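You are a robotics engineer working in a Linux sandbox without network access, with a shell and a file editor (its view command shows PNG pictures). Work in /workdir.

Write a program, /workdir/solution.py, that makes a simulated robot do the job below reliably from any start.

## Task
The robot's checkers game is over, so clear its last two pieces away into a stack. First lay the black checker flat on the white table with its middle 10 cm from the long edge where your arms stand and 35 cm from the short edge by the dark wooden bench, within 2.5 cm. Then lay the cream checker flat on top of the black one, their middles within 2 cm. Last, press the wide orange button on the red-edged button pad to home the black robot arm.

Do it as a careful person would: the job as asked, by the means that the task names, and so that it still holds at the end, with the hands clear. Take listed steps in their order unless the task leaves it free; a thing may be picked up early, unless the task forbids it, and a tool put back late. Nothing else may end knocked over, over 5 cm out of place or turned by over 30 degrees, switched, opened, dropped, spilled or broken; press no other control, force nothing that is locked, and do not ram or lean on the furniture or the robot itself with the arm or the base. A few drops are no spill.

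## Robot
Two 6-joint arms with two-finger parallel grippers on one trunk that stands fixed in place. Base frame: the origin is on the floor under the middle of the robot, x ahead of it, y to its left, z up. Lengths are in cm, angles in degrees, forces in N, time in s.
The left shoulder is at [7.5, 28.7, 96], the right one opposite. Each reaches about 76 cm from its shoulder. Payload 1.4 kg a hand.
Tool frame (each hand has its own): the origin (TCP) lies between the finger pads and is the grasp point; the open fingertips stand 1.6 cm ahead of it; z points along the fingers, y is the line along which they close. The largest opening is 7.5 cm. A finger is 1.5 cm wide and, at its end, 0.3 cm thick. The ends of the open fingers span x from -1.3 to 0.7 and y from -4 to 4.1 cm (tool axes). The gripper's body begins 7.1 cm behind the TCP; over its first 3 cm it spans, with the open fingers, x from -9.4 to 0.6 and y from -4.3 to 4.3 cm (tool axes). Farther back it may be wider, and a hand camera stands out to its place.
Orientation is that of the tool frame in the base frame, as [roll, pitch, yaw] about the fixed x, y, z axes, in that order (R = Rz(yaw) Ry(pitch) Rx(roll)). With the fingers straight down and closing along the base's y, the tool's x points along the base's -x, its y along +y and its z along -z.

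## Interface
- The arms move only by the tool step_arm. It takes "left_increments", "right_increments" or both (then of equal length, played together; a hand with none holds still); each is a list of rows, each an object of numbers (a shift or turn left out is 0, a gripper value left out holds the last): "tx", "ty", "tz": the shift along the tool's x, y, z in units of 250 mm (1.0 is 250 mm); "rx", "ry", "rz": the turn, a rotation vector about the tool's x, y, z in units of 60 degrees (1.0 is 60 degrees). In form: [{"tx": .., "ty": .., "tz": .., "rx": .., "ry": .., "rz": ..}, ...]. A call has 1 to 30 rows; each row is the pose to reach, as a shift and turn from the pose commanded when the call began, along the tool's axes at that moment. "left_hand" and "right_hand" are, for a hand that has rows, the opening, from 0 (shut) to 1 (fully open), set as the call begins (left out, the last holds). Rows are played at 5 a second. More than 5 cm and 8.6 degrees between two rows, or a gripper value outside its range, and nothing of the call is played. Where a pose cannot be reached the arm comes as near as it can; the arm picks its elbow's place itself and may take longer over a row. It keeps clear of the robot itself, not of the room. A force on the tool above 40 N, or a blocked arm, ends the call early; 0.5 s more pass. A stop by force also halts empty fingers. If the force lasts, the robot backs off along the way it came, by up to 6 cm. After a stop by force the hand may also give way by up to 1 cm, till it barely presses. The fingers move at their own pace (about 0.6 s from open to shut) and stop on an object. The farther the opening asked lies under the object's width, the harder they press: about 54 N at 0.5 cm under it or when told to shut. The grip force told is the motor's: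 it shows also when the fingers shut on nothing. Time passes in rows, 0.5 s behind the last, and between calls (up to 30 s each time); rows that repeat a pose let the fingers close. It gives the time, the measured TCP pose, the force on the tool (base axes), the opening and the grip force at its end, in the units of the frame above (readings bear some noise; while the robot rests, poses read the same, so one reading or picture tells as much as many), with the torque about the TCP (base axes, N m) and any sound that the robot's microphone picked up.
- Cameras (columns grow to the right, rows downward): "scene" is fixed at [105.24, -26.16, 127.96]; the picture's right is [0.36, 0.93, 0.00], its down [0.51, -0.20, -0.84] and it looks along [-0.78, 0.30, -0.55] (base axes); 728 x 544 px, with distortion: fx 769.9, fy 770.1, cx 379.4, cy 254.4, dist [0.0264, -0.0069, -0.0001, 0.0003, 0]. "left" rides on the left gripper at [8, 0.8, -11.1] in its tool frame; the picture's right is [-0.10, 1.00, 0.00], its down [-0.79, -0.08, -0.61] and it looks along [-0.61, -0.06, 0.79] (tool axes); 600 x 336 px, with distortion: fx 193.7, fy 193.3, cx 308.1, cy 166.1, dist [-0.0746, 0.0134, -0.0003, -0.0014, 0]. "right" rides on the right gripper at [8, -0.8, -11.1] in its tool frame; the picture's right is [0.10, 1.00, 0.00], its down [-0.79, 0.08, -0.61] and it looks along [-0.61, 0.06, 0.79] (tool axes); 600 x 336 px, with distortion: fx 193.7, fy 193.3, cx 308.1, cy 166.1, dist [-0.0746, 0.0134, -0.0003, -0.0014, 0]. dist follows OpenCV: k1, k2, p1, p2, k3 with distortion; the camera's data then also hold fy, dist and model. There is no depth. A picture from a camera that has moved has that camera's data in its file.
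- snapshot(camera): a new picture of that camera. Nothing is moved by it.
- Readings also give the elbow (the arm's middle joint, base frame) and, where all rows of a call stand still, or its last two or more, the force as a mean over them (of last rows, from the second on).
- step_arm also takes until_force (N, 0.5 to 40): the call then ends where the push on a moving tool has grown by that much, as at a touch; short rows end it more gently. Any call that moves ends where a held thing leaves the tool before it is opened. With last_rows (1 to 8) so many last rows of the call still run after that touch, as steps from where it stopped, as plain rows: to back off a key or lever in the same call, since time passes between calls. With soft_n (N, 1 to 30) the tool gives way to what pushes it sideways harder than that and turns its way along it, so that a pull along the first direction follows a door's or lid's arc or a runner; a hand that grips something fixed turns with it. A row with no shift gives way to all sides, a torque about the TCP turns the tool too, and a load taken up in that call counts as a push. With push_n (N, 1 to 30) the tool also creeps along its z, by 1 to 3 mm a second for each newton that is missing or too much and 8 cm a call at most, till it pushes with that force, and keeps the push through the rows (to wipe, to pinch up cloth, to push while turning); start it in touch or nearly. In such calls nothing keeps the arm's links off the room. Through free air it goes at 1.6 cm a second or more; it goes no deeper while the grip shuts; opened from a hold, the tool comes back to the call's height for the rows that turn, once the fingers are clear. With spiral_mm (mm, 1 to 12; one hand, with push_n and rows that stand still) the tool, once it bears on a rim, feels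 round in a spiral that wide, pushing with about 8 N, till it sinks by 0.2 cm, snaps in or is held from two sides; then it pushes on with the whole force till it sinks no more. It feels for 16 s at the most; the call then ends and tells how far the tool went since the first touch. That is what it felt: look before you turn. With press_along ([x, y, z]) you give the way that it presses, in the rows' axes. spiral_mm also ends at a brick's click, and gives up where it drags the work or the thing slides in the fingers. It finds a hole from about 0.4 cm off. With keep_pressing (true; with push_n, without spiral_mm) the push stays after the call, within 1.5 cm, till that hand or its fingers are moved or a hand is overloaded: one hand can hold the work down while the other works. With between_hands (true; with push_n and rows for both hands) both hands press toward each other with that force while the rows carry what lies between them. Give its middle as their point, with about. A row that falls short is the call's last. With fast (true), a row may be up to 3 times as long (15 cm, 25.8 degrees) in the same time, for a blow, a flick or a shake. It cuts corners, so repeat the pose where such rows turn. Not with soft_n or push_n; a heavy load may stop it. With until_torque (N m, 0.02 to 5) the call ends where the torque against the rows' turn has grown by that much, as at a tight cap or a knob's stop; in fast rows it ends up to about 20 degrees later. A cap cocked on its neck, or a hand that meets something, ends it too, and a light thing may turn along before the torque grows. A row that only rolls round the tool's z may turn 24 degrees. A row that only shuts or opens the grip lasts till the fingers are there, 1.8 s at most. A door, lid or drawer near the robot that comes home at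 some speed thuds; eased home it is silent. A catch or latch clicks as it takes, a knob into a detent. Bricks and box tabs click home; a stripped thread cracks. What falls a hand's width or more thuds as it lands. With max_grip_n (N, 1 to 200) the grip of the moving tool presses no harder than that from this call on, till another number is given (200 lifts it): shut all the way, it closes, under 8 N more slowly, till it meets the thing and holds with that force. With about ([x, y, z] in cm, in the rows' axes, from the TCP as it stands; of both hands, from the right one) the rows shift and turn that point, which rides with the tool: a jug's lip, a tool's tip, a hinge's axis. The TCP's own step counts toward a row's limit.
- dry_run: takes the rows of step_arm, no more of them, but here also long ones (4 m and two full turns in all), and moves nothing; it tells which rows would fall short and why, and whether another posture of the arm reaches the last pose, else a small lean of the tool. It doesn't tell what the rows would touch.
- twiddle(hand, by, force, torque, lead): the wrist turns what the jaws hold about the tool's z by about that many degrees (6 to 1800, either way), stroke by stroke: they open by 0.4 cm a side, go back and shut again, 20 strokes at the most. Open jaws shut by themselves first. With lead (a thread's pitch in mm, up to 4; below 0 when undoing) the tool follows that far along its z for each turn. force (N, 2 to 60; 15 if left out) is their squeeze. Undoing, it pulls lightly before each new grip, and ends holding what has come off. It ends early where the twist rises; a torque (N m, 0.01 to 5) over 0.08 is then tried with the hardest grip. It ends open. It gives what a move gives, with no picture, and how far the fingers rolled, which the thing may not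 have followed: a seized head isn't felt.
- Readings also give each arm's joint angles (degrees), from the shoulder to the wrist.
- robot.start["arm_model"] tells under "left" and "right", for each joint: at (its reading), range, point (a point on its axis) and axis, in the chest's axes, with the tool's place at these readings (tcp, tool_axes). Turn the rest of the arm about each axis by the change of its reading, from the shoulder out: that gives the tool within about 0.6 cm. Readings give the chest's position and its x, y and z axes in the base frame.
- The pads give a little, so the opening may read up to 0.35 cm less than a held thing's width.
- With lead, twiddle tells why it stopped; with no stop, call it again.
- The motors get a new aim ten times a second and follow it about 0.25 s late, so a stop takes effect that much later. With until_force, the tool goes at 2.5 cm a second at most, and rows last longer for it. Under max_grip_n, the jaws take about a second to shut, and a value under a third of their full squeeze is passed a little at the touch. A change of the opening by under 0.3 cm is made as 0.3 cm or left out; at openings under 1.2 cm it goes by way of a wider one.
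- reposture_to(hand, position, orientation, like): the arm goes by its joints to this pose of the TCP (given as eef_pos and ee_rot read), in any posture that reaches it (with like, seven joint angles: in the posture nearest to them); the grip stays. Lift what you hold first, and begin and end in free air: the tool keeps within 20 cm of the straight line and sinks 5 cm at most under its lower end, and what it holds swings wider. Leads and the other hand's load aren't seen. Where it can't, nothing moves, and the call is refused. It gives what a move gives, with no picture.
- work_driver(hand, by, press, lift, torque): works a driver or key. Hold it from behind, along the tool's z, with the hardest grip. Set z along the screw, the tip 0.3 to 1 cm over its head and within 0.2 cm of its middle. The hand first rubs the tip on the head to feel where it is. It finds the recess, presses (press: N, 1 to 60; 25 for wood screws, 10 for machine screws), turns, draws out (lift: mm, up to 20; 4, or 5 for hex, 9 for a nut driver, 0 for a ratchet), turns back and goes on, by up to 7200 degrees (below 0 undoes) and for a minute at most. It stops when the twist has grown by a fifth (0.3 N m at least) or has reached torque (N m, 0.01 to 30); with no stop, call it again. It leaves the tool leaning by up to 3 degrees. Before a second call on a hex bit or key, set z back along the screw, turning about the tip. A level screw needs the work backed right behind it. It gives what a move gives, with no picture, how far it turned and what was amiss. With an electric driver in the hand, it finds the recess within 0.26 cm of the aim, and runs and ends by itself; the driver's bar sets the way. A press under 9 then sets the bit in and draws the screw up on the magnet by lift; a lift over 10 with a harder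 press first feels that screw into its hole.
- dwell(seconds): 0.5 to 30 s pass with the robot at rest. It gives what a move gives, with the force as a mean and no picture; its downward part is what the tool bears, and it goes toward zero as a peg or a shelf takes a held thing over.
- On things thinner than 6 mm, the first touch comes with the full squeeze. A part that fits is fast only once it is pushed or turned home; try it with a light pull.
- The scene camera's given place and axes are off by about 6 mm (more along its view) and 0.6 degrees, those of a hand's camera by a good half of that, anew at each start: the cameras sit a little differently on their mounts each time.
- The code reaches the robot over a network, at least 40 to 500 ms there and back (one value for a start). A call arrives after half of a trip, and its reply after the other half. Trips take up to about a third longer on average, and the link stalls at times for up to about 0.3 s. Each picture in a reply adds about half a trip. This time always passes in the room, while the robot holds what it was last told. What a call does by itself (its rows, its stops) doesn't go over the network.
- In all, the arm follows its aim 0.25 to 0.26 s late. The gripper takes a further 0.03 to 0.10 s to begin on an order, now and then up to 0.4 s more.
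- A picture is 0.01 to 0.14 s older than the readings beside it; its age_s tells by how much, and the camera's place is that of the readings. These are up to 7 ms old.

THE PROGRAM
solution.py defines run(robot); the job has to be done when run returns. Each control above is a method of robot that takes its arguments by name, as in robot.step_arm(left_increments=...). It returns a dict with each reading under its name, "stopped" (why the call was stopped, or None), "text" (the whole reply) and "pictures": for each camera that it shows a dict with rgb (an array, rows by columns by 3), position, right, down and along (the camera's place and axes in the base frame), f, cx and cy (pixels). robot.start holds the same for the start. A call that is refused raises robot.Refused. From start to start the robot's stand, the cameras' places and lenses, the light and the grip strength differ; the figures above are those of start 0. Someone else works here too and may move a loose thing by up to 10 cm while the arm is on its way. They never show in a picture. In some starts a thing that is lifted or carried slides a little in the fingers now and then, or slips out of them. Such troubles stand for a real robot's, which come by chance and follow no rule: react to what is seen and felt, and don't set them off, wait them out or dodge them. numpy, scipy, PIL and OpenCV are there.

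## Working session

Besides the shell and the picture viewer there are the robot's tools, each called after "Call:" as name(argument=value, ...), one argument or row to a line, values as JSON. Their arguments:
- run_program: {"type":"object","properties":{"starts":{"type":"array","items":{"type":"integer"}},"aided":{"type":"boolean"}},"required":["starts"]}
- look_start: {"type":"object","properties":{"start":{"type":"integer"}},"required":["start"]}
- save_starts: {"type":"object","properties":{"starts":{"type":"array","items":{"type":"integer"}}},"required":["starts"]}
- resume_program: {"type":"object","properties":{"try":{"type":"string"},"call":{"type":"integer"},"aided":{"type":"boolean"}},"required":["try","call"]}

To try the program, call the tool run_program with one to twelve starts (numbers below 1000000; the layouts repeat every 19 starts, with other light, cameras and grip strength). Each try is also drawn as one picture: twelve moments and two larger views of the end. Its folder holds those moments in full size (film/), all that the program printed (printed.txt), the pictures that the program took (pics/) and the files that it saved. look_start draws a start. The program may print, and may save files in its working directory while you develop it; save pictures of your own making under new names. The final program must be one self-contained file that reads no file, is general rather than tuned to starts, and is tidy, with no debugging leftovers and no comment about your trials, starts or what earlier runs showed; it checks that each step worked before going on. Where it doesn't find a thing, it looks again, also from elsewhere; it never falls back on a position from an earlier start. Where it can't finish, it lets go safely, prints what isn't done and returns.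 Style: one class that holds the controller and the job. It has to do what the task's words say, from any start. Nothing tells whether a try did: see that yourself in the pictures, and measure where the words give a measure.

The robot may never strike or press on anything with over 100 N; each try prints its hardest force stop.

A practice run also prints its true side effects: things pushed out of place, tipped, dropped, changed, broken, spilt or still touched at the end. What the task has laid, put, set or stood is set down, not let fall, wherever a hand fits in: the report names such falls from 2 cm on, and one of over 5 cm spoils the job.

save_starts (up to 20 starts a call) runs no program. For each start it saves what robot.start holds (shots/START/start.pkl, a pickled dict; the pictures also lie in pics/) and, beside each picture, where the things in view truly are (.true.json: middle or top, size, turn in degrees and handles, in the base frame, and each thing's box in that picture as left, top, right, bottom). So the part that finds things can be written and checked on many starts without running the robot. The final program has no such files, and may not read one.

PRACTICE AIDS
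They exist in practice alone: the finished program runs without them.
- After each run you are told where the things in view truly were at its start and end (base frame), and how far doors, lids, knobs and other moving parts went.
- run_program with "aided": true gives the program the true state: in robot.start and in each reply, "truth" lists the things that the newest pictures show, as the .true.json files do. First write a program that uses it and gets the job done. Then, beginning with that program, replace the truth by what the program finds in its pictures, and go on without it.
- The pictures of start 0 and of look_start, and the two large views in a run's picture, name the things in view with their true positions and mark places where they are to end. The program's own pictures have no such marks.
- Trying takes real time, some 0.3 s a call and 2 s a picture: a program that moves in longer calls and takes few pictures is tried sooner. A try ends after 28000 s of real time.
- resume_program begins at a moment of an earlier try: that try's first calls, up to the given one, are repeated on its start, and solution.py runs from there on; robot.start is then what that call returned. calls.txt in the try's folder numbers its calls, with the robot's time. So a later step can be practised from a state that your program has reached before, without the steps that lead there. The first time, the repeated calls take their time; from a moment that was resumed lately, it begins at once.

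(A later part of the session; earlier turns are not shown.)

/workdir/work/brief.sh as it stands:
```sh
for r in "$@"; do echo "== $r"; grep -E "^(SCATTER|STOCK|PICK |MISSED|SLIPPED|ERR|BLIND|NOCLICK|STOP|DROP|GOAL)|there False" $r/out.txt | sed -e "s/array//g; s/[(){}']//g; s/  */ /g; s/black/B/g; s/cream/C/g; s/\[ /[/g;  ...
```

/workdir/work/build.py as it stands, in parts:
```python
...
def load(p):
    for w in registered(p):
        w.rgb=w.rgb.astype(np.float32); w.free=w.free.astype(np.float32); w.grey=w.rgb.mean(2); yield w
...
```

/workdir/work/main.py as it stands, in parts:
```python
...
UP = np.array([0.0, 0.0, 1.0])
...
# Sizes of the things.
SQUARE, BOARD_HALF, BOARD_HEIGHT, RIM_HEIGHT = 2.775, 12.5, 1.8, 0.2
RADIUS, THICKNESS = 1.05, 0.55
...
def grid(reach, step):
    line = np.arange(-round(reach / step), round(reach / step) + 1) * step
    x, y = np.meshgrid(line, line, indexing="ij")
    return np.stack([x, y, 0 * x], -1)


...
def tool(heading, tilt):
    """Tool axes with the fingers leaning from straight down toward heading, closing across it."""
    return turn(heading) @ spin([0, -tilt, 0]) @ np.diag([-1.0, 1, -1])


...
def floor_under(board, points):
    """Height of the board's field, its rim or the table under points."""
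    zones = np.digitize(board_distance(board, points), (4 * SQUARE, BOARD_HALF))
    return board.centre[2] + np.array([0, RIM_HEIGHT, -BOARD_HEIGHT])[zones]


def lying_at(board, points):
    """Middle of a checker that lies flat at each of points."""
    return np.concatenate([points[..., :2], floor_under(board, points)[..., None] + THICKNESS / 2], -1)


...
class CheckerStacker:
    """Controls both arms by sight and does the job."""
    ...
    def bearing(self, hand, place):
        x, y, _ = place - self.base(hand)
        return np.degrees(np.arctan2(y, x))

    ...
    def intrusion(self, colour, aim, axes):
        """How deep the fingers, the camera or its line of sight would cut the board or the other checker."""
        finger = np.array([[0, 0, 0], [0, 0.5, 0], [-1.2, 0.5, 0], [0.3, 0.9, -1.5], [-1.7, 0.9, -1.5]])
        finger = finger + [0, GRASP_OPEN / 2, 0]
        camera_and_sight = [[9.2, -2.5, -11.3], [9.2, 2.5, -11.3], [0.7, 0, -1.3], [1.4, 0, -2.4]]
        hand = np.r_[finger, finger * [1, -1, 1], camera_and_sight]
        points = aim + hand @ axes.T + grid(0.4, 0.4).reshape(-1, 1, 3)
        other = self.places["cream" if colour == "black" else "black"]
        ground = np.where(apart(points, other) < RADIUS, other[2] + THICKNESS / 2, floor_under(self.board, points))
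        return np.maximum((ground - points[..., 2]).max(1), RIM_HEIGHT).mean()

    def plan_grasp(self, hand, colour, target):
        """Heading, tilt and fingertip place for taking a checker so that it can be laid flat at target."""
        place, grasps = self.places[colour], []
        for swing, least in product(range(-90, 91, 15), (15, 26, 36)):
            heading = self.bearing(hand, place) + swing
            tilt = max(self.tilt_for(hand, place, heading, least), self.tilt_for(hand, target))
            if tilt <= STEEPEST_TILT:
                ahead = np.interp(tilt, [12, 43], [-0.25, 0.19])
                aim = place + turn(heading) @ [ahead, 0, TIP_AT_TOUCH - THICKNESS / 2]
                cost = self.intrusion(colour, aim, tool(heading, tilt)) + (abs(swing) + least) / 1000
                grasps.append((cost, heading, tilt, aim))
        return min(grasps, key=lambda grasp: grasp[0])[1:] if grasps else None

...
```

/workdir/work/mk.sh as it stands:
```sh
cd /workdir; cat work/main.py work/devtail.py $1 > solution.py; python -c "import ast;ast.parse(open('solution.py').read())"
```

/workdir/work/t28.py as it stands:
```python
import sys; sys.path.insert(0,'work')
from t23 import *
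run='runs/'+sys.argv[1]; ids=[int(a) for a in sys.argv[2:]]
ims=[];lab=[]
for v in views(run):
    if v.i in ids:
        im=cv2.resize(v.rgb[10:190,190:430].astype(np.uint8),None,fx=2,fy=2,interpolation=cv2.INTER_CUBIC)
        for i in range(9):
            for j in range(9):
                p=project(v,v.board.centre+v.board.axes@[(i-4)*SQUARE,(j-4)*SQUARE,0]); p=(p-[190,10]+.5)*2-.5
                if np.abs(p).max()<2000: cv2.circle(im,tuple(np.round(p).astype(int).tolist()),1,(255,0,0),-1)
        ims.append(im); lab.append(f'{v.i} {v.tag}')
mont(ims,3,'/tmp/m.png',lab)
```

Call:
run_program(
  starts=[114,115,116,117,118],
  aided=true,
)

```text
start 114: the program ran to its end; ended at 283 s after 224 calls; force stops 0; side effects: none; picture: runs/015_start114/film.png
truly, at the start (base frame, cm): checker middle [60.1, -1.8, 76.1], turned 0.0 degrees; white table top [90.3, -14.0, 74.0], turned 0.0 degrees; checker middle [57.3, 3.7, 76.1], turned 0.0 degrees; home button middle [57.5, -26.5, 76.8], slid to -0.0 (shut 0.0, open 0.2); shoulder minus button middle [60.6, -24.9, 76.8], slid to -0.0 (shut 0.0, open 0.2); elbow minus button middle [60.6, -28.1, 76.8], slid to -0.0 (shut 0.0, open 0.2); down button middle [60.6, -31.3, 76.8], slid to -0.0 (shut 0.0, open 0.2); shoulder plus button middle [63.3, -24.9, 76.8], slid to -0.0 (shut 0.0, open 0.2); go button middle [60.6, -34.9, 76.8], slid to -0.0 (shut 0.0, open 0.2); elbow plus button middle [63.3, -28.1, 76.8], slid to -0.0 (shut 0.0, open 0.2); up button middle [63.3, -31.3, 76.8], slid to -0.0 (shut 0.0, open 0.2); button pad middle [65.5, -30.0, 75.3], turned -90.0 degrees; save button middle [63.3, -34.9, 76.8], slid to -0.0 (shut 0.0, open 0.2); checkers board middle [60.7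, -6.0, 75.0], turned 0.0 degrees; button pad power switch middle [67.3, -35.6, 77.0], slid to 1.2 (shut 0.0, open 1.2); checkers board folding half middle [73.4, -6.0, 75.4], turned to 0.0 degrees (shut 180.0, open 0.0)
truly, at the end (base frame, cm): checker middle [60.1, 15.7, 74.3], turned -19.0 degrees; white table top [90.3, -14.0, 74.0], turned 0.0 degrees; checker middle [60.2, 15.5, 74.8], turned 12.0 degrees; home button middle [57.5, -26.5, 76.8], slid to -0.0 (shut 0.0, open 0.2); go button middle [60.6, -34.9, 76.8], slid to -0.0 (shut 0.0, open 0.2); down button middle [60.6, -31.3, 76.8], slid to -0.0 (shut 0.0, open 0.2); elbow minus button middle [60.6, -28.1, 76.8], slid to -0.0 (shut 0.0, open 0.2); shoulder minus button middle [60.6, -24.9, 76.8], slid to -0.0 (shut 0.0, open 0.2); save button middle [63.3, -34.9, 76.8], slid to -0.0 (shut 0.0, open 0.2); up button middle [63.3, -31.3, 76.8], slid to -0.0 (shut 0.0, open 0.2); elbow plus button middle [63.3, -28.1, 76.8], slid to -0.0 (shut 0.0, open 0.2); button pad middle [65.5, -30.0, 75.3], turned -90.0 degrees; shoulder plus button middle [63.3, -24.9, 76.8], slid to -0.0 (shut 0.0, open 0.2); button pad power switch middle [67.3, -35.6, 77.0], slid to 1.2 (shut 0.0, open 1.2); game clock rocker middle [60.5, -58.7, 80.0], turned to -5.0 degrees (shut -5.0, open 5.0); game clock middle [63.4, -59.1, 76.6], turned 82.0 degrees
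truly, parts that move: home button slides from 0 (shut) to 2 (open) mm: -0 at the start, -0 to 2.5 on the way, -0 at the end; shoulder minus button slides from 0 (shut) to 2 (open) mm: -0 at the start, -0 to -0 on the way, -0 at the end; elbow minus button slides from 0 (shut) to 2 (open) mm: -0 at the start, -0 to -0 on the way, -0 at the end; down button slides from 0 (shut) to 2 (open) mm: -0 at the start, -0 to -0 on the way, -0 at the end; shoulder plus button slides from 0 (shut) to 2 (open) mm: -0 at the start, -0 to -0 on the way, -0 at the end; go button slides from 0 (shut) to 2 (open) mm: -0 at the start, -0 to -0 on the way, -0 at the end; elbow plus button slides from 0 (shut) to 2 (open) mm: -0 at the start, -0 to -0 on the way, -0 at the end; up button slides from 0 (shut) to 2 (open) mm: -0 at the start, -0 to -0 on the way, -0 at the end
The job is done.

start 115: the program ran to its end; ended at 284 s after 175 calls; force stops 0; side effects: none; picture: runs/015_start115/film.png
truly, at the start (base frame, cm): checker middle [50.1, 13.2, 76.1], turned 0.0 degrees; white table top [80.3, 1.0, 74.0], turned 0.0 degrees; checker middle [47.3, 18.7, 76.1], turned 0.0 degrees; home button middle [47.5, -11.5, 76.8], slid to -0.0 (shut 0.0, open 0.2); shoulder minus button middle [50.6, -9.9, 76.8], slid to -0.0 (shut 0.0, open 0.2); elbow minus button middle [50.6, -13.1, 76.8], slid to -0.0 (shut 0.0, open 0.2); down button middle [50.6, -16.3, 76.8], slid to -0.0 (shut 0.0, open 0.2); shoulder plus button middle [53.3, -9.9, 76.8], slid to -0.0 (shut 0.0, open 0.2); elbow plus button middle [53.3, -13.1, 76.8], slid to -0.0 (shut 0.0, open 0.2); go button middle [50.6, -19.9, 76.8], slid to -0.0 (shut 0.0, open 0.2); up button middle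 [53.3, -16.3, 76.8], slid to -0.0 (shut 0.0, open 0.2); button pad middle [55.5, -15.0, 75.3], turned -90.0 degrees; checkers board middle [50.7, 9.0, 75.0], turned 0.0 degrees; save button middle [53.3, -19.9, 76.8], slid to -0.0 (shut 0.0, open 0.2); button pad power switch middle [57.3, -20.6, 77.0], slid to 1.2 (shut 0.0, open 1.2); checkers board folding half middle [63.4, 9.0, 75.4], turned to 0.0 degrees (shut 180.0, open 0.0)
truly, at the end (base frame, cm): checker middle [50.1, 30.3, 74.3], turned 34.0 degrees; white table top [80.3, 1.0, 74.0], turned 0.0 degrees; checker middle [49.6, 30.5, 74.8], turned -73.0 degrees; home button middle [47.5, -11.5, 76.8], slid to -0.0 (shut 0.0, open 0.2); game clock rocker middle [50.5, -43.7, 80.0], turned to -5.0 degrees (shut -5.0, open 5.0); game clock middle [53.4, -44.1, 76.6], turned 82.0 degrees; go button middle [50.6, -19.9, 76.8], slid to -0.0 (shut 0.0, open 0.2); save button middle [53.3, -19.9, 76.8], slid to -0.0 (shut 0.0, open 0.2); down button middle [50.6, -16.3, 76.8], slid to -0.0 (shut 0.0, open 0.2); game clock power switch middle [57.7, -38.2, 76.2], slid to 1.2 (shut 0.0, open 1.2); up button middle [53.3, -16.3, 76.8], slid to -0.0 (shut 0.0, open 0.2); game clock reset button middle [56.7, -47.1, 76.0], slid to -0.0 (shut 0.0, open 0.2); elbow minus button middle [50.6, -13.1, 76.8], slid to -0.0 (shut 0.0, open 0.2); button pad power switch middle [57.3, -20.6, 77.0], slid to 1.2 (shut 0.0, open 1.2); game clock start button middle [56.2, -50.3, 76.0], slid to -0.0 (shut 0.0, open 0.2); button pad middle [55.5, -15.0, 75.3], turned -90.0 degrees
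truly, parts that move: home button slides from 0 (shut) to 2 (open) mm: -0 at the start, -0 to 2.5 on the way, -0 at the end; shoulder minus button slides from 0 (shut) to 2 (open) mm: -0 at the start, -0 to -0 on the way, -0 at the end; elbow minus button slides from 0 (shut) to 2 (open) mm: -0 at the start, -0 to -0 on the way, -0 at the end; down button slides from 0 (shut) to 2 (open) mm: -0 at the start, -0 to -0 on the way, -0 at the end; shoulder plus button slides from 0 (shut) to 2 (open) mm: -0 at the start, -0 to -0 on the way, -0 at the end; elbow plus button slides from 0 (shut) to 2 (open) mm: -0 at the start, -0 to -0 on the way, -0 at the end; go button slides from 0 (shut) to 2 (open) mm: -0 at the start, -0 to -0 on the way, -0 at the end; up button slides from 0 (shut) to 2 (open) mm: -0 at the start, -0 to -0 on the way, -0 at the end
The job is done.

start 116: the program ran to its end; ended at 164 s after 126 calls; force stops 0; side effects: none; picture: runs/015_start116/film.png
truly, at the start (base frame, cm): checker middle [50.1, 3.2, 76.1], turned 0.0 degrees; white table top [80.3, -9.0, 74.0], turned 0.0 degrees; checker middle [47.3, 8.7, 76.1], turned 0.0 degrees; home button middle [47.5, -21.5, 76.8], slid to -0.0 (shut 0.0, open 0.2); shoulder minus button middle [50.6, -19.9, 76.8], slid to -0.0 (shut 0.0, open 0.2); elbow minus button middle [50.6, -23.1, 76.8], slid to -0.0 (shut 0.0, open 0.2); down button middle [50.6, -26.3, 76.8], slid to -0.0 (shut 0.0, open 0.2); shoulder plus button middle [53.3, -19.9, 76.8], slid to -0.0 (shut 0.0, open 0.2); elbow plus button middle [53.3, -23.1, 76.8], slid to -0.0 (shut 0.0, open 0.2); go button middle [50.6, -29.9, 76.8], slid to -0.0 (shut 0.0, open 0.2); up button middle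 [53.3, -26.3, 76.8], slid to -0.0 (shut 0.0, open 0.2); button pad middle [55.5, -25.0, 75.3], turned -90.0 degrees; save button middle [53.3, -29.9, 76.8], slid to -0.0 (shut 0.0, open 0.2); checkers board middle [50.7, -1.0, 75.0], turned 0.0 degrees; button pad power switch middle [57.3, -30.6, 77.0], slid to 1.2 (shut 0.0, open 1.2); checkers board folding half middle [63.4, -1.0, 75.4], turned to 0.0 degrees (shut 180.0, open 0.0)
truly, at the end (base frame, cm): checker middle [50.1, 20.3, 74.3], turned 16.0 degrees; white table top [80.3, -9.0, 74.0], turned 0.0 degrees; checker middle [50.0, 20.2, 74.8], turned 72.0 degrees; home button middle [47.5, -21.5, 76.8], slid to -0.0 (shut 0.0, open 0.2); go button middle [50.6, -29.9, 76.8], slid to -0.0 (shut 0.0, open 0.2); down button middle [50.6, -26.3, 76.8], slid to -0.0 (shut 0.0, open 0.2); save button middle [53.3, -29.9, 76.8], slid to -0.0 (shut 0.0, open 0.2); elbow minus button middle [50.6, -23.1, 76.8], slid to -0.0 (shut 0.0, open 0.2); up button middle [53.3, -26.3, 76.8], slid to -0.0 (shut 0.0, open 0.2); shoulder minus button middle [50.6, -19.9, 76.8], slid to -0.0 (shut 0.0, open 0.2); button pad middle [55.5, -25.0, 75.3], turned -90.0 degrees; elbow plus button middle [53.3, -23.1, 76.8], slid to -0.0 (shut 0.0, open 0.2); game clock rocker middle [50.5, -53.7, 80.0], turned to -5.0 degrees (shut -5.0, open 5.0); button pad power switch middle [57.3, -30.6, 77.0], slid to 1.2 (shut 0.0, open 1.2); shoulder plus button middle [53.3, -19.9, 76.8], slid to -0.0 (shut 0.0, open 0.2); game clock middle [53.4, -54.1, 76.6], turned 82.0 degrees
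truly, parts that move: home button slides from 0 (shut) to 2 (open) mm: -0 at the start, -0 to 2.5 on the way, -0 at the end; shoulder minus button slides from 0 (shut) to 2 (open) mm: -0 at the start, -0 to -0 on the way, -0 at the end; elbow minus button slides from 0 (shut) to 2 (open) mm: -0 at the start, -0 to -0 on the way, -0 at the end; down button slides from 0 (shut) to 2 (open) mm: -0 at the start, -0 to -0 on the way, -0 at the end; shoulder plus button slides from 0 (shut) to 2 (open) mm: -0 at the start, -0 to -0 on the way, -0 at the end; elbow plus button slides from 0 (shut) to 2 (open) mm: -0 at the start, -0 to -0 on the way, -0 at the end; go button slides from 0 (shut) to 2 (open) mm: -0 at the start, -0 to -0 on the way, -0 at the end; up button slides from 0 (shut) to 2 (open) mm: -0 at the start, -0 to -0 on the way, -0 at the end
The job is done.

start 117: the program ran to its end; ended at 296 s after 177 calls; force stops 0; side effects: none; picture: runs/015_start117/film.png
truly, at the start (base frame, cm): checker middle [55.1, 8.2, 76.1], turned 0.0 degrees; white table top [85.3, -4.0, 74.0], turned 0.0 degrees; checker middle [52.3, 13.7, 76.1], turned 0.0 degrees; home button middle [52.5, -16.5, 76.8], slid to -0.0 (shut 0.0, open 0.2); shoulder minus button middle [55.6, -14.9, 76.8], slid to -0.0 (shut 0.0, open 0.2); elbow minus button middle [55.6, -18.1, 76.8], slid to -0.0 (shut 0.0, open 0.2); down button middle [55.6, -21.3, 76.8], slid to -0.0 (shut 0.0, open 0.2); checkers board middle [55.7, 4.0, 75.0], turned 0.0 degrees; shoulder plus button middle [58.3, -14.9, 76.8], slid to -0.0 (shut 0.0, open 0.2); go button middle [55.6, -24.9, 76.8], slid to -0.0 (shut 0.0, open 0.2); elbow plus button middle [58.3, -18.1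, 76.8], slid to -0.0 (shut 0.0, open 0.2); up button middle [58.3, -21.3, 76.8], slid to -0.0 (shut 0.0, open 0.2); button pad middle [60.5, -20.0, 75.3], turned -90.0 degrees; save button middle [58.3, -24.9, 76.8], slid to -0.0 (shut 0.0, open 0.2)
truly, at the end (base frame, cm): checker middle [55.0, 25.2, 74.3], turned 8.0 degrees; white table top [85.3, -4.0, 74.0], turned 0.0 degrees; checker middle [55.1, 25.2, 74.8], turned 6.0 degrees; home button middle [52.5, -16.5, 76.8], slid to -0.0 (shut 0.0, open 0.2); go button middle [55.6, -24.9, 76.8], slid to -0.0 (shut 0.0, open 0.2); game clock rocker middle [55.5, -48.7, 80.0], turned to -5.0 degrees (shut -5.0, open 5.0); down button middle [55.6, -21.3, 76.8], slid to -0.0 (shut 0.0, open 0.2); save button middle [58.3, -24.9, 76.8], slid to -0.0 (shut 0.0, open 0.2); elbow minus button middle [55.6, -18.1, 76.8], slid to -0.0 (shut 0.0, open 0.2); up button middle [58.3, -21.3, 76.8], slid to -0.0 (shut 0.0, open 0.2); game clock middle [58.4, -49.1, 76.6], turned 82.0 degrees; shoulder minus button middle [55.6, -14.9, 76.8], slid to -0.0 (shut 0.0, open 0.2); button pad middle [60.5, -20.0, 75.3], turned -90.0 degrees; elbow plus button middle [58.3, -18.1, 76.8], slid to -0.0 (shut 0.0, open 0.2); button pad power switch middle [62.3, -25.6, 77.0], slid to 1.2 (shut 0.0, open 1.2); shoulder plus button middle [58.3, -14.9, 76.8], slid to -0.0 (shut 0.0, open 0.2)
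truly, parts that move: home button slides from 0 (shut) to 2 (open) mm: -0 at the start, -0 to 2.5 on the way, -0 at the end; shoulder minus button slides from 0 (shut) to 2 (open) mm: -0 at the start, -0 to -0 on the way, -0 at the end; elbow minus button slides from 0 (shut) to 2 (open) mm: -0 at the start, -0 to -0 on the way, -0 at the end; down button slides from 0 (shut) to 2 (open) mm: -0 at the start, -0 to -0 on the way, -0 at the end; shoulder plus button slides from 0 (shut) to 2 (open) mm: -0 at the start, -0 to -0 on the way, -0 at the end; go button slides from 0 (shut) to 2 (open) mm: -0 at the start, -0 to -0 on the way, -0 at the end; elbow plus button slides from 0 (shut) to 2 (open) mm: -0 at the start, -0 to -0 on the way, -0 at the end; up button slides from 0 (shut) to 2 (open) mm: -0 at the start, -0 to -0 on the way, -0 at the end
The job is done.

start 118: the program ran to its end; ended at 171 s after 128 calls; force stops 0; side effects: none; picture: runs/015_start118/film.png
truly, at the start (base frame, cm): checker middle [55.1, 13.2, 76.1], turned 0.0 degrees; checker middle [52.3, 18.7, 76.1], turned 0.0 degrees; home button middle [52.5, -11.5, 76.8], slid to -0.0 (shut 0.0, open 0.2); shoulder minus button middle [55.6, -9.9, 76.8], slid to -0.0 (shut 0.0, open 0.2); elbow minus button middle [55.6, -13.1, 76.8], slid to -0.0 (shut 0.0, open 0.2); down button middle [55.6, -16.3, 76.8], slid to -0.0 (shut 0.0, open 0.2); shoulder plus button middle [58.3, -9.9, 76.8], slid to -0.0 (shut 0.0, open 0.2); go button middle [55.6, -19.9, 76.8], slid to -0.0 (shut 0.0, open 0.2); elbow plus button middle [58.3, -13.1, 76.8], slid to -0.0 (shut 0.0, open 0.2); up button middle [58.3, -16.3, 76.8], slid to -0.0 (shut 0.0, open 0.2);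 button pad middle [60.5, -15.0, 75.3], turned -90.0 degrees; save button middle [58.3, -19.9, 76.8], slid to -0.0 (shut 0.0, open 0.2); checkers board middle [55.7, 9.0, 75.0], turned 0.0 degrees; button pad power switch middle [62.3, -20.6, 77.0], slid to 1.2 (shut 0.0, open 1.2); checkers board folding half middle [68.4, 9.0, 75.4], turned to 0.0 degrees (shut 180.0, open 0.0)
truly, at the end (base frame, cm): checker middle [55.2, 30.4, 74.3], turned 20.0 degrees; white table top [85.3, 1.0, 74.0], turned 0.0 degrees; checker middle [54.9, 30.4, 74.8], turned -3.0 degrees; home button middle [52.5, -11.5, 76.8], slid to -0.0 (shut 0.0, open 0.2); game clock rocker middle [55.5, -43.7, 80.0], turned to -5.0 degrees (shut -5.0, open 5.0); game clock middle [58.4, -44.1, 76.6], turned 82.0 degrees; go button middle [55.6, -19.9, 76.8], slid to -0.0 (shut 0.0, open 0.2); down button middle [55.6, -16.3, 76.8], slid to -0.0 (shut 0.0, open 0.2); save button middle [58.3, -19.9, 76.8], slid to -0.0 (shut 0.0, open 0.2); game clock power switch middle [62.7, -38.2, 76.2], slid to 1.2 (shut 0.0, open 1.2); elbow minus button middle [55.6, -13.1, 76.8], slid to -0.0 (shut 0.0, open 0.2); up button middle [58.3, -16.3, 76.8], slid to -0.0 (shut 0.0, open 0.2); button pad power switch middle [62.3, -20.6, 77.0], slid to 1.2 (shut 0.0, open 1.2); button pad middle [60.5, -15.0, 75.3], turned -90.0 degrees; elbow plus button middle [58.3, -13.1, 76.8], slid to -0.0 (shut 0.0, open 0.2); shoulder minus button middle [55.6, -9.9, 76.8], slid to -0.0 (shut 0.0, open 0.2)
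truly, parts that move: home button slides from 0 (shut) to 2 (open) mm: -0 at the start, -0 to 2.5 on the way, -0 at the end; shoulder minus button slides from 0 (shut) to 2 (open) mm: -0 at the start, -0 to -0 on the way, -0 at the end; elbow minus button slides from 0 (shut) to 2 (open) mm: -0 at the start, -0 to -0 on the way, -0 at the end; down button slides from 0 (shut) to 2 (open) mm: -0 at the start, -0 to -0 on the way, -0 at the end; shoulder plus button slides from 0 (shut) to 2 (open) mm: -0 at the start, -0 to -0 on the way, -0 at the end; go button slides from 0 (shut) to 2 (open) mm: -0 at the start, -0 to -0 on the way, -0 at the end; elbow plus button slides from 0 (shut) to 2 (open) mm: -0 at the start, -0 to -0 on the way, -0 at the end; up button slides from 0 (shut) to 2 (open) mm: -0 at the start, -0 to -0 on the way, -0 at the end
The job is done.
```

```bash
cd /workdir && bash work/brief.sh runs/015_* | sed 's/, 0.28\]/]b/g; s/, -1.52\]/]t/g; s/, -0.97\]/]s/g; s/, 0.48\]/]r/g; s/STOCK //g; s/the held thing left[^|]*//g; s/ *t0//g'; grep -h BOARD runs/015_start11[457]/out.txt | sed 's/.*look \([a-z]*\).*BOARD/\1/; s/array//; s/np.float64//' | cut -c1-60 | paste -sd' '
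```

```text
== runs/015_start114
GOAL [-6.95 21.85 -1.52]|C: [-9.54, 9.71]b, B: [-6.78, 4.17]b|PICK left B 0 40 0|DROP B [-6.91 10.91] [-6.9 4.2 0.3] [-9.7 9.7 0.3]|C: [-9.56, 9.73]b, B: [-7.33, 10.74]b|PICK left B 0 33 0|MISSED 0.0 None [-6.73 10.67 0.72]|C: [-10.02, 9.49]b, B: [-7.74, 10.71]b|PICK left B 15 33 0.12|MISSED 0.0 None [-7.54 10.18 0.71]|C: [-10.13, 9.35]b, B: [-8.14, 10.74]b|PICK left B 15 32 -0.15|MISSED 0.0 None [-7.8 10.33 0.72]|C: [-10.41, 9.1]b, B: [-8.58, 10.49]b|PICK left B 15 31 0.24|MISSED 0.0 None [-8.22 10.35 0.44]|C: [-10.59, 8.57]b, B: [-8.89, 10.53]b|PICK left B 30 32 0|C: [-10.54, 8.58]b, B: [-6.08, 21.41]t|PICK left C 0 27 0|DROP C [-9.77 11.48] [-6.2 21.39 -1.5 ] [-10.8 8.59 0.3 ]|C: [-9.96, 11.52]r, B: [-6.06, 21.36]t|PICK left C 0 26 0| there False [-9.96 11.52 0.48]|MISSED 3.59 None [-11.78 12.61 6.17]|C: [-7.91, 8.22]b, B: [-6.06, 21.36]t|PICK left C 0 33 0.12|C: [-5.92, 21.32]s, B: [-6., 21.54]t|C: [-5.87, 21.21]s, B: [-6., 21.54]t
== runs/015_start115
GOAL [-7.12 21.49 -1.52]|C: [-9.67, 9.62]b, B: [-6.92, 4.12]b|PICK left B 0 15 0|DROP B [-7.17 13.32] [-6.9 4.2 0.3] [-9.7 9.7 0.3]|C: [-9.77, 9.64]b, B: [-7.22, 14.97]t|PICK left B -45 15 0|C: [-9.77, 9.64]b, B: [-6.84, 21.5]t|PICK left C 0 15 0|DROP C [-8.86 13.92] [-6.8 21.4 -1.5]t180 [-9.8 9.7 0.3]|C: [-7.96, 13.31]t, B: [-6.82, 21.58]t|PICK left C -75 36 0|MISSED 3.6 None [-7.92 13.08 -0.17]|C: [-8.05, 13.34]t, B: [-6.91, 21.67]t|PICK left C -75 36 0.12|MISSED 3.6 None [-8.15 13.23 -0.24]|C: [-8.11, 13.46]t, B: [-6.99, 21.68]t|PICK left C 90 15 -0.15|C: [-7.58, 21.89]s, B: [-6.99, 21.72]t|C: [-7.59, 21.81]s, B: [-6.99, 21.72]t
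== runs/015_start116
GOAL [-6.95 21.4 -1.52]|C: [-9.56, 9.7]b, B: [-6.85, 4.15]b|PICK left B 0 16 0|DROP B [-7. 11.18] [-6.9 4.2 0.3] [-9.7 9.7 0.3]|C: [-9.56, 9.7]b, B: [-7.25, 10.53]b|PICK left B 0 26 0|C: [-9.56, 9.74]b, B: [-6.77, 21.34]t|PICK left C 0 15 0|DROP C [-8.99 13.92] [-6.9 21.2 -1.5] [-9.8 9.7 0.3]|C: [-9.02, 13.76]t, B: [-6.67, 21.32]t|PICK left C -60 36 0|C: [-7.31, 21.71]s, B: [-7.06, 21.69]t|C: [-7.81, 21.45]s, B: [-7.06, 21.69]t
== runs/015_start117
GOAL [-7.1 21.34 -1.52]|C: [-9.61, 9.63]b, B: [-6.86, 4.13]b|PICK left B 0 21 0|DROP B [-7.08 12.02] [-6.9 4.2 0.3] [-9.7 9.7 0.3]|C: [-9.73, 9.62]b, B: [-7.68, 11.31]b|PICK left B 15 15 0|C: [-9.69, 9.64]b, B: [-6.74, 21.46]t|PICK left C 0 15 0|DROP C [-9.09 13.23] [-6.6 21.4 -1.5] [-9.7 9.7 0.3]|C: [-9.3, 17.39]t, B: [-6.67, 21.29]t|PICK left C 0 15 0| there False [-6.67 21.29 -1.52]|C: [-11.17, 27.23]t, B: [-0.59, 17.54]t|PICK left B 0 26 0.12|C: [-11.19, 27.21]t, B: [-6.88, 21.19]t|PICK left C 0 15 0.12|C: [-6.88, 21.19]s, B: [-6.92, 21.23]t|C: [-6.79, 21.11]s, B: [-6.92, 21.23]t
== runs/015_start118
GOAL [-6.61 21.76 -1.52]|C: [-9.44, 9.83]b, B: [-6.83, 4.29]b|PICK left B 0 17 0|DROP B [-6.9 11.83] [-6.9 4.2 0.3] [-9.7 9.7 0.3]|C: [-9.5, 9.79]b, B: [-6.89, 10.85]b|PICK left B 0 15 0|C: [-9.44, 9.83]b, B: [-6.23, 21.53]t|PICK left C 0 15 0|DROP C [-8.55 13.68] [-6.7 21.3 -1.5] [-9.8 9.7 0.3]|C: [-8.71, 20.45]t, B: [-6.23, 21.47]t|PICK left C 0 15 0| there False [-8.71 20.49 -1.52]|MISSED 3.6 None [-8.98 20.34 -0.27]|C: [-11.32, 27.09]t, B: [-6.23, 21.49]t|PICK left C 0 15 0.12|C: [-6.61, 21.59]s, B: [-6.23, 21.49]t|C: [-6.54, 21.49]s, B: [-6.23, 21.49]t
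scene', ([67.41, -6.2 , 75.02]), (-0.235036565872656)) scene', ([67.3 , -6.1 , 75.02]), (-0.3637514701632966)) scene', ([67.19, -6.18, 75.02]), (0.19712071955112004)) scene', ([67.02, -6.17, 75.02]), (0.7734237907639273)) scene', ([66.61, -5.86, 75.02]), (1.2262444064905476)) scene', ([66.65, -5.8 , 75.02]), (0.7069742667423858)) scene', ([66.63, -5.91, 75.02]), (1.0088082953644566)) scene', ([57.07,  9.26, 76.2 ]), (0.408777787168327)) scene', ([56.95,  9.23, 76.2 ]), (0.776210512427612)) scene', ([56.95,  9.14, 76.2 ]), (0.6246932950897573)) scene', ([57.02,  9.05, 76.2 ]), (0.8389481615523987)) scene', ([57.08,  8.97, 76.2 ]), (1.0618858551711068)) scene', ([61.58,  3.59, 75.58]), (0.14410647367905446)) scene', ([61.53,  3.47, 75.58]), (0.4846737890867252)) scene', ([61.46,  3.69, 75.58]), (-0.11018024168620569))
```

```bash
cd /workdir && cat > work/t33.py <<'E'
import glob,re,numpy as np
np.set_printoptions(precision=2,suppress=True,linewidth=200)
num=lambda s:[float(x) for x in re.findall(r'-?\d+\.?\d*',s)]
rows=[]
for f in sorted(glob.glob('runs/01[1-9]_*/out.txt')):
    L=open(f).read().split('\n')
    for i,l in enumerate(L):
        if l.startswith('PICK '):
            p=l.split(); th=None; rests=[]
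            for m in L[i+1:]:
                if m.startswith('  there'): th=num(m)
                if m.startswith('   rest'): rests.append(num(m))
                if m.startswith('  [') and 'look' in m: last=m
                if m.startswith(('PICKED','MISSED')): break
            if th and len(rests)>1 and th[2]>0 and th[1]>9:
                tr=re.findall(r'\[([^\]]*)\]t(\d+)',last); tr=min(tr,key=lambda t:abs(num(t[0])[0]-th[0])+abs(num(t[0])[1]-th[1])) if tr else None
                rows.append((th[1],f'{f[5:17]} {p[2]} sw{p[3]} t{p[4]} d{p[5]} at {th} tip {rests[-2][:3]} -> {rests[-1][2]} w{rests[-1][3]} truth z {tr and (num(tr[0])[2],tr[1])}'))
for r in sorted(rows): print(r[1])
E
python work/t33.py; python work/t28.py 015_start114 30 32 39 47
```

```text
014_start114 cream sw0 t27 d0.12 at [-10.48, 9.26, 0.28] tip [-10.42, 9.28, 0.32] -> 0.28 w1.92 truth z (0.3, '0')
012_start105 cream sw0 t36 d0 at [-9.34, 9.3, 0.28] tip [-9.16, 9.37, 0.19] -> 0.24 w1.88 truth z (0.3, '0')
014_start113 cream sw0 t37 d0 at [-9.55, 9.33, 0.28] tip [-9.43, 9.33, 0.2] -> 0.11 w1.98 truth z (0.3, '0')
011_start103 cream sw0 t36 d0 at [-9.51, 9.36, 0.28] tip [-9.25, 9.47, 0.14] -> 0.22 w1.97 truth z (0.3, '0')
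012_start103 cream sw0 t36 d0 at [-9.58, 9.4, 0.28] tip [-9.31, 9.58, 0.16] -> 0.11 w1.97 truth z (0.3, '0')
014_start114 cream sw0 t31 d0 at [-9.32, 9.43, 0.28] tip [-9.15, 9.45, 0.29] -> 0.24 w0.0 truth z (0.3, '0')
014_start114 cream sw0 t29 d0 at [-9.64, 9.51, 0.28] tip [-9.68, 9.29, 0.24] -> 0.27 w0.0 truth z (0.3, '0')
015_start115 cream sw0 t15 d0 at [-9.89, 9.56, 0.28] tip [-10.19, 9.84, 0.48] -> 0.49 w2.0 truth z (0.3, '0')
011_start101 cream sw0 t22 d0 at [-9.87, 9.58, 0.28] tip [-10.01, 9.53, 0.25] -> 0.2 w1.98 truth z (0.3, '0')
013_start110 cream sw0 t25 d0 at [-9.52, 9.58, 0.28] tip [-9.51, 9.5, 0.24] -> 0.17 w1.94 truth z None
011_start108 cream sw0 t15 d0 at [-9.76, 9.62, 0.28] tip [-9.86, 9.81, 0.24] -> 0.19 w2.0 truth z (0.3, '0')
014_start115 cream sw0 t15 d0 at [-9.65, 9.63, 0.28] tip [-9.82, 9.78, 0.34] -> 0.36 w2.0 truth z None
012_start109 cream sw0 t18 d0 at [-9.77, 9.65, 0.28] tip [-9.99, 9.63, 0.24] -> 0.2 w1.98 truth z (0.3, '0')
013_start115 cream sw0 t15 d0 at [-9.68, 9.65, 0.28] tip [-9.88, 9.88, 0.48] -> 0.47 w2.0 truth z (0.3, '0')
014_start111 cream sw0 t23 d0 at [-9.74, 9.65, 0.28] tip [-9.86, 9.58, 0.17] -> 0.16 w2.01 truth z (0.3, '0')
015_start117 cream sw0 t15 d0 at [-9.77, 9.68, 0.28] tip [-9.86, 9.88, 0.53] -> 0.44 w2.0 truth z (0.3, '0')
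012_start104 cream sw0 t15 d0 at [-9.69, 9.75, 0.28] tip [-9.9, 9.69, 0.24] -> 0.21 w2.0 truth z (0.3, '0')
015_start116 cream sw0 t15 d0 at [-9.6, 9.78, 0.28] tip [-9.85, 9.72, 0.26] -> 0.27 w1.98 truth z (0.3, '0')
012_start106 cream sw0 t15 d0 at [-9.58, 9.82, 0.28] tip [-9.85, 9.84, 0.39] -> 0.38 w2.01 truth z (0.3, '0')
015_start118 cream sw0 t15 d0 at [-9.56, 9.83, 0.28] tip [-9.73, 9.96, 0.27] -> 0.22 w1.99 truth z (0.3, '0')
013_start112 black sw0 t15 d0 at [-7.34, 9.87, 0.28] tip [-7.4, 10.13, 0.57] -> 0.6 w3.59 truth z (0.3, '180')
013_start112 black sw0 t15 d0.12 at [-7.34, 9.87, 0.28] tip [-7.72, 9.92, 0.6] -> 0.59 w3.59 truth z (0.3, '180')
013_start112 black sw0 t15 d0.24 at [-7.32, 9.87, 0.28] tip [-7.41, 9.9, 0.3] -> 0.3 w3.59 truth z (0.3, '180')
013_start112 black sw0 t15 d0.24 at [-7.34, 9.87, 0.28] tip [-7.64, 10.19, 0.57] -> 0.49 w3.59 truth z (0.3, '180')
011_start102 cream sw0 t15 d0 at [-9.5, 9.89, 0.28] tip [-9.73, 9.91, 0.29] -> 0.27 w1.99 truth z (0.3, '0')
013_start112 black sw0 t15 d0 at [-7.32, 9.89, 0.28] tip [-7.42, 10.08, 0.59] -> 0.55 w3.59 truth z (0.3, '180')
013_start112 black sw15 t15 d0 at [-7.32, 9.89, 0.28] tip [-7.56, 10.0, 0.59] -> 0.53 w3.59 truth z (0.3, '180')
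013_start112 black sw15 t15 d0.12 at [-7.32, 9.91, 0.28] tip [-7.8, 10.03, 0.55] -> 0.51 w3.59 truth z (0.3, '180')
013_start114 black sw0 t34 d0.24 at [-10.13, 10.28, 0.28] tip [-9.75, 10.09, 0.5] -> 0.43 w3.56 truth z (0.3, '0')
013_start114 black sw0 t34 d0 at [-7.26, 10.36, 0.28] tip [-6.96, 10.29, 0.57] -> 0.53 w3.56 truth z (0.3, '0')
013_start114 black sw0 t34 d0.12 at [-7.25, 10.37, 0.28] tip [-6.62, 10.19, 0.78] -> 0.5 w3.56 truth z (0.3, '0')
013_start114 black sw0 t34 d0.24 at [-7.26, 10.38, 0.28] tip [-6.94, 10.06, 0.56] -> 0.61 w3.56 truth z (0.3, '0')
014_start114 cream sw0 t27 d-0.15 at [-9.85, 10.42, 0.28] tip [-9.7, 10.49, 0.54] -> 0.41 w0.0 truth z (0.3, '0')
013_start114 black sw0 t34 d0 at [-7.27, 10.45, 0.28] tip [-6.9, 10.41, 0.49] -> 0.63 w3.56 truth z (0.3, '0')
013_start114 black sw0 t34 d0.12 at [-7.28, 10.47, 0.28] tip [-7.03, 10.16, 0.59] -> 0.54 w3.56 truth z (0.3, '0')
014_start114 cream sw0 t24 d0 at [-10.63, 10.47, 0.28] tip [-10.58, 10.58, 0.49] -> 0.45 w1.9 truth z (0.3, '0')
015_start114 black sw15 t31 d0.24 at [-8.67, 10.49, 0.28] tip [-8.42, 10.38, 0.49] -> 0.44 w0.0 truth z (0.3, '0')
013_start114 black sw0 t34 d0 at [-7.39, 10.5, 0.28] tip [-7.12, 10.25, 0.55] -> 0.54 w3.56 truth z (0.3, '0')
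014_start114 cream sw0 t26 d0.24 at [-10.36, 10.5, 0.28] tip [-10.27, 10.44, 0.49] -> 0.57 w0.0 truth z (0.3, '0')
015_start114 black sw30 t32 d0 at [-8.72, 10.53, 0.28] tip [-8.75, 10.32, 0.51] -> 0.52 w1.95 truth z (0.3, '0')
015_start116 black sw0 t26 d0 at [-7.33, 10.57, 0.28] tip [-7.23, 10.58, 0.43] -> 0.48 w2.01 truth z (0.3, '0')
014_start112 black sw15 t15 d0 at [-7.27, 10.6, 0.28] tip [-7.38, 10.43, 0.61] -> 0.65 w1.99 truth z (0.3, '180')
011_start107 cream sw0 t15 d0 at [-9.9, 10.63, 0.28] tip [-10.17, 10.7, 0.47] -> 0.48 w2.01 truth z (0.3, '0')
015_start114 black sw15 t33 d0.12 at [-7.82, 10.67, 0.28] tip [-7.61, 10.38, 0.47] -> 0.71 w0.0 truth z (0.3, '0')
015_start114 black sw15 t32 d-0.15 at [-8.06, 10.7, 0.28] tip [-8.05, 10.44, 0.48] -> 0.72 w0.0 truth z (0.3, '0')
014_start114 black sw0 t34 d0 at [-6.87, 10.79, 0.28] tip [-6.66, 10.7, 0.46] -> 0.59 w0.0 truth z (0.4, '7')
015_start114 black sw0 t33 d0 at [-7.25, 10.82, 0.28] tip [-7.0, 10.64, 0.52] -> 0.72 w0.0 truth z (0.3, '0')
015_start118 black sw0 t15 d0 at [-6.93, 10.85, 0.28] tip [-7.05, 10.9, 0.51] -> 0.45 w2.0 truth z (0.3, '0')
014_start114 black sw15 t34 d0.12 at [-7.5, 10.87, 0.28] tip [-7.36, 10.82, 0.29] -> 0.36 w1.9 truth z (0.4, '8')
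014_start112 black sw-30 t15 d0.12 at [-8.34, 11.71, 0.48] tip [-8.27, 11.83, 0.45] -> 0.53 w2.03 truth z (0.5, '169')
014_start113 black sw0 t38 d0 at [-7.49, 11.87, 0.48] tip [-7.4, 12.11, 0.26] -> 0.17 w1.99 truth z (0.5, '0')
013_start110 cream sw0 t24 d0 at [-9.02, 11.89, 0.28] tip [-9.04, 11.88, 0.19] -> 0.15 w2.01 truth z None
015_start117 black sw15 t15 d0 at [-7.66, 11.89, 0.48] tip [-7.93, 11.83, 0.33] -> 0.31 w2.0 truth z (0.5, '0')
014_start111 black sw0 t25 d0 at [-7.8, 11.92, 0.48] tip [-7.87, 11.95, 0.36] -> 0.27 w2.01 truth z (0.5, '0')
014_start113 cream sw0 t34 d0 at [-9.48, 12.23, 0.48] tip [-9.34, 12.27, 0.34] -> 0.17 w1.99 truth z (0.5, '0')Traceback (most recent call last):
  File "/workdir/work/t28.py", line 13, in <module>
    mont(ims,3,'/tmp/m.png',lab)
    ~~~~^^^^^^^^^^^^^^^^^^^^^^^^
  File "/workdir/work/mont.py", line 6, in mont
    w=max(i.width for i in ims); h=max(i.height for i in ims)
ValueError: max() iterable argument is empty
```

View /tmp/m.png

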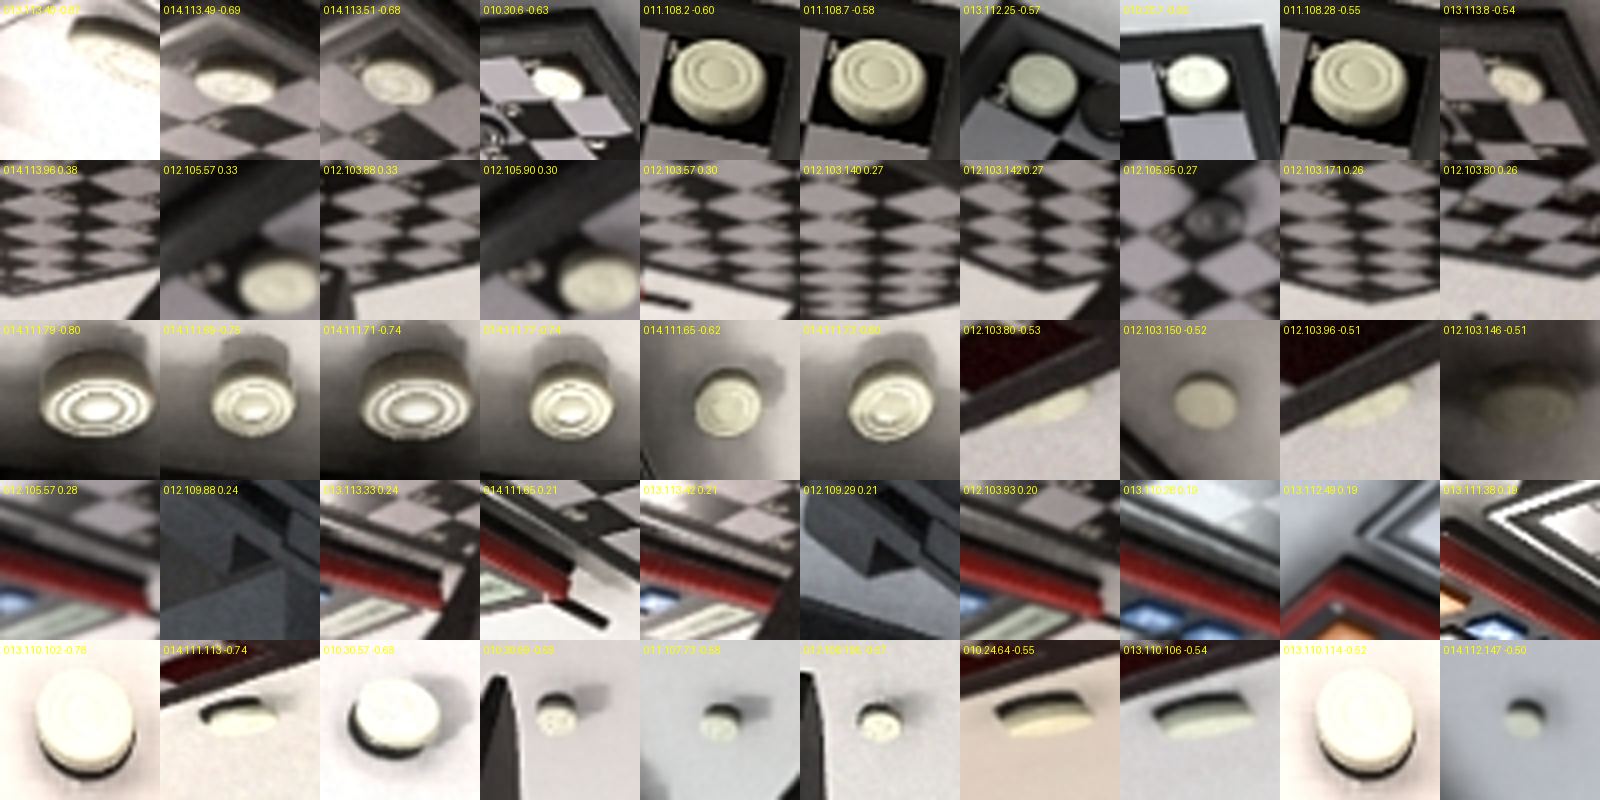

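```bash
cd /workdir && python - <<'E'
s=open('work/main.py').read()
def rep(a,b):
    global s
    assert s.count(a)==1,(s.count(a),a)
    s=s.replace(a,b)
rep("SQUARE, BOARD_HALF, BOARD_HEIGHT, RIM_HEIGHT = 2.775, 12.5, 1.8, 0.2","SQUARE, FIELD_HALF, BOARD_HALF = 2.775, 11.7, 12.5\nBOARD_HEIGHT, RIM_HEIGHT = 1.8, 0.25")
rep("(4 * SQUARE, BOARD_HALF))","(FIELD_HALF, BOARD_HALF))")
rep("return np.maximum((ground - points[..., 2]).max(1), RIM_HEIGHT).mean()","return np.maximum((ground - points[..., 2]).max(1), 0).mean()")
rep("points = aim + hand @ axes.T + grid(0.4, 0.4).reshape(-1, 1, 3)","points = aim + hand @ axes.T + grid(0.3, 0.3).reshape(-1, 1, 3)")
open('work/main.py','w').write(s)
E
cat > work/t34.py <<'E'
import sys,pickle; sys.path.insert(0,'work')
from main import *
np.set_printoptions(precision=2,suppress=True)
st=pickle.load(open('shots/0/start.pkl','rb'))
c=CheckerStacker(SimpleNamespace(start=st))
for x0 in (40,45,50):
  for Y in (45,55,65):
    c.board=SimpleNamespace(centre=np.array([x0+17,Y-56,75.8]),axes=np.eye(3)); b=c.board.centre
    goal=lying_at(c.board,b+[-7,21,0]); row=[]
    for p in ((-9.71,9.71),(-7.3,10.7),(-7.5,11.4),(-7.5,12),(-8,13.6),(-8,15),(-10.6,10.6),(-14,5)):
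        c.places={'cream':lying_at(c.board,b+[*p,0]),'black':goal}
        g=c.plan_grasp('left','cream',goal+UP*.55)
        row.append(None if g is None else (round(g[0]-c.bearing('left',c.places['cream'])),g[1],round(float(c.intrusion('cream',g[2],tool(g[0],g[1]))),2)))
    c.places={'cream':lying_at(c.board,b+[-9.71,9.71,0]),'black':lying_at(c.board,b+[-6.94,4.16,0])}
    g=c.plan_grasp('left','black',goal)
    print(x0,Y,'B',round(g[0]-c.bearing('left',c.places['black'])),g[1],row)
E
python work/t34.py
```

```text
40 45 B 0 28 [(0, 16, 0.05), (-45, 23, 0.0), (0, 18, 0.0), (0, 17, 0.0), (-60, 17, 0.54), (-30, 26, 0.0), (30, 15, 0.1), (45, 17, 0.0)]
40 55 B 0 16 [(-15, 36, 0.0), (-60, 15, 0.0), (0, 15, 0.0), (0, 15, 0.0), (-60, 36, 0.83), (-45, 15, 0.0), (15, 15, 0.1), (30, 15, 0.02)]
40 65 B 0 15 [(-30, 26, 0.0), (-75, 15, 0.0), (0, 15, 0.0), (0, 15, 0.0), (90, 15, 0.58), (-60, 15, 0.0), (0, 15, 0.1), (15, 36, 0.41)]
45 45 B 0 37 [(-15, 36, 0.0), (-45, 37, 0.0), (0, 27, 0.0), (0, 27, 0.0), (-60, 39, 0.4), (-30, 24, 0.0), (15, 26, 0.1), (30, 36, 0.41)]
45 55 B 0 25 [(-15, 15, 0.05), (-60, 26, 0.0), (0, 17, 0.0), (0, 17, 0.0), (-75, 36, 0.83), (-45, 15, 0.0), (15, 15, 0.1), (30, 15, 0.0)]
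45 65 B 0 16 [(-30, 36, 0.0), (0, 15, 0.05), (0, 15, 0.0), (0, 15, 0.0), (90, 15, 0.58), (-60, 15, 0.0), (0, 15, 0.1), (15, 15, 0.02)]
50 45 B 0 44 [(-15, 36, 0.0), (-45, 47, 0.0), (0, 37, 0.0), (0, 36, 0.0), (-45, 42, 1.41), (-30, 36, 0.0), (15, 33, 0.1), (45, 41, 0.39)]
50 55 B 0 35 [(-15, 25, 0.05), (-60, 46, 0.0), (0, 27, 0.0), (0, 27, 0.0), (-60, 40, 1.18), (-45, 30, 0.0), (15, 23, 0.1), (30, 23, 0.0)]
50 65 B 0 27 [(-30, 36, 0.0), (-60, 37, 0.0), (0, 22, 0.0), (0, 22, 0.0), (-75, 46, 0.72), (-60, 29, 0.0), (0, 21, 0.1), (15, 21, 0.0)]
```

```bash
cd /workdir && sed -i 's|+ (abs(swing) + least) / 1000|+ abs(swing) / 1000 + tilt / 300|' work/main.py && python work/t34.py
```

```text
40 45 B 0 28 [(0, 16, 0.05), (-45, 23, 0.0), (0, 18, 0.0), (0, 17, 0.0), (-60, 17, 0.54), (-45, 15, 0.0), (30, 15, 0.1), (45, 17, 0.0)]
40 55 B 0 16 [(-15, 36, 0.0), (-60, 15, 0.0), (0, 15, 0.0), (0, 15, 0.0), (-60, 36, 0.83), (-45, 15, 0.0), (15, 15, 0.1), (30, 15, 0.02)]
40 65 B 0 15 [(-30, 26, 0.0), (-75, 15, 0.0), (0, 15, 0.0), (0, 15, 0.0), (90, 15, 0.58), (-60, 15, 0.0), (0, 15, 0.1), (15, 36, 0.41)]
45 45 B 0 37 [(0, 25, 0.05), (-45, 37, 0.0), (0, 27, 0.0), (0, 27, 0.0), (-60, 39, 0.4), (-30, 24, 0.0), (15, 26, 0.1), (30, 36, 0.41)]
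45 55 B 0 25 [(-15, 15, 0.05), (15, 18, 0.05), (0, 17, 0.0), (0, 17, 0.0), (-75, 36, 0.83), (-45, 15, 0.0), (15, 15, 0.1), (30, 15, 0.0)]
45 65 B 0 16 [(45, 15, 0.05), (0, 15, 0.05), (0, 15, 0.0), (0, 15, 0.0), (90, 15, 0.58), (-60, 15, 0.0), (0, 15, 0.1), (15, 15, 0.02)]
50 45 B 0 44 [(-15, 36, 0.0), (-45, 47, 0.0), (0, 37, 0.0), (0, 36, 0.0), (-45, 42, 1.41), (-30, 36, 0.0), (15, 33, 0.1), (30, 36, 0.41)]
50 55 B 0 35 [(-15, 25, 0.05), (0, 28, 0.1), (0, 27, 0.0), (0, 27, 0.0), (-60, 40, 1.18), (-45, 30, 0.0), (15, 23, 0.1), (30, 23, 0.0)]
50 65 B 0 27 [(-30, 21, 0.05), (0, 22, 0.1), (0, 22, 0.0), (0, 22, 0.0), (-75, 46, 0.72), (-60, 29, 0.0), (0, 21, 0.1), (15, 21, 0.0)]
```

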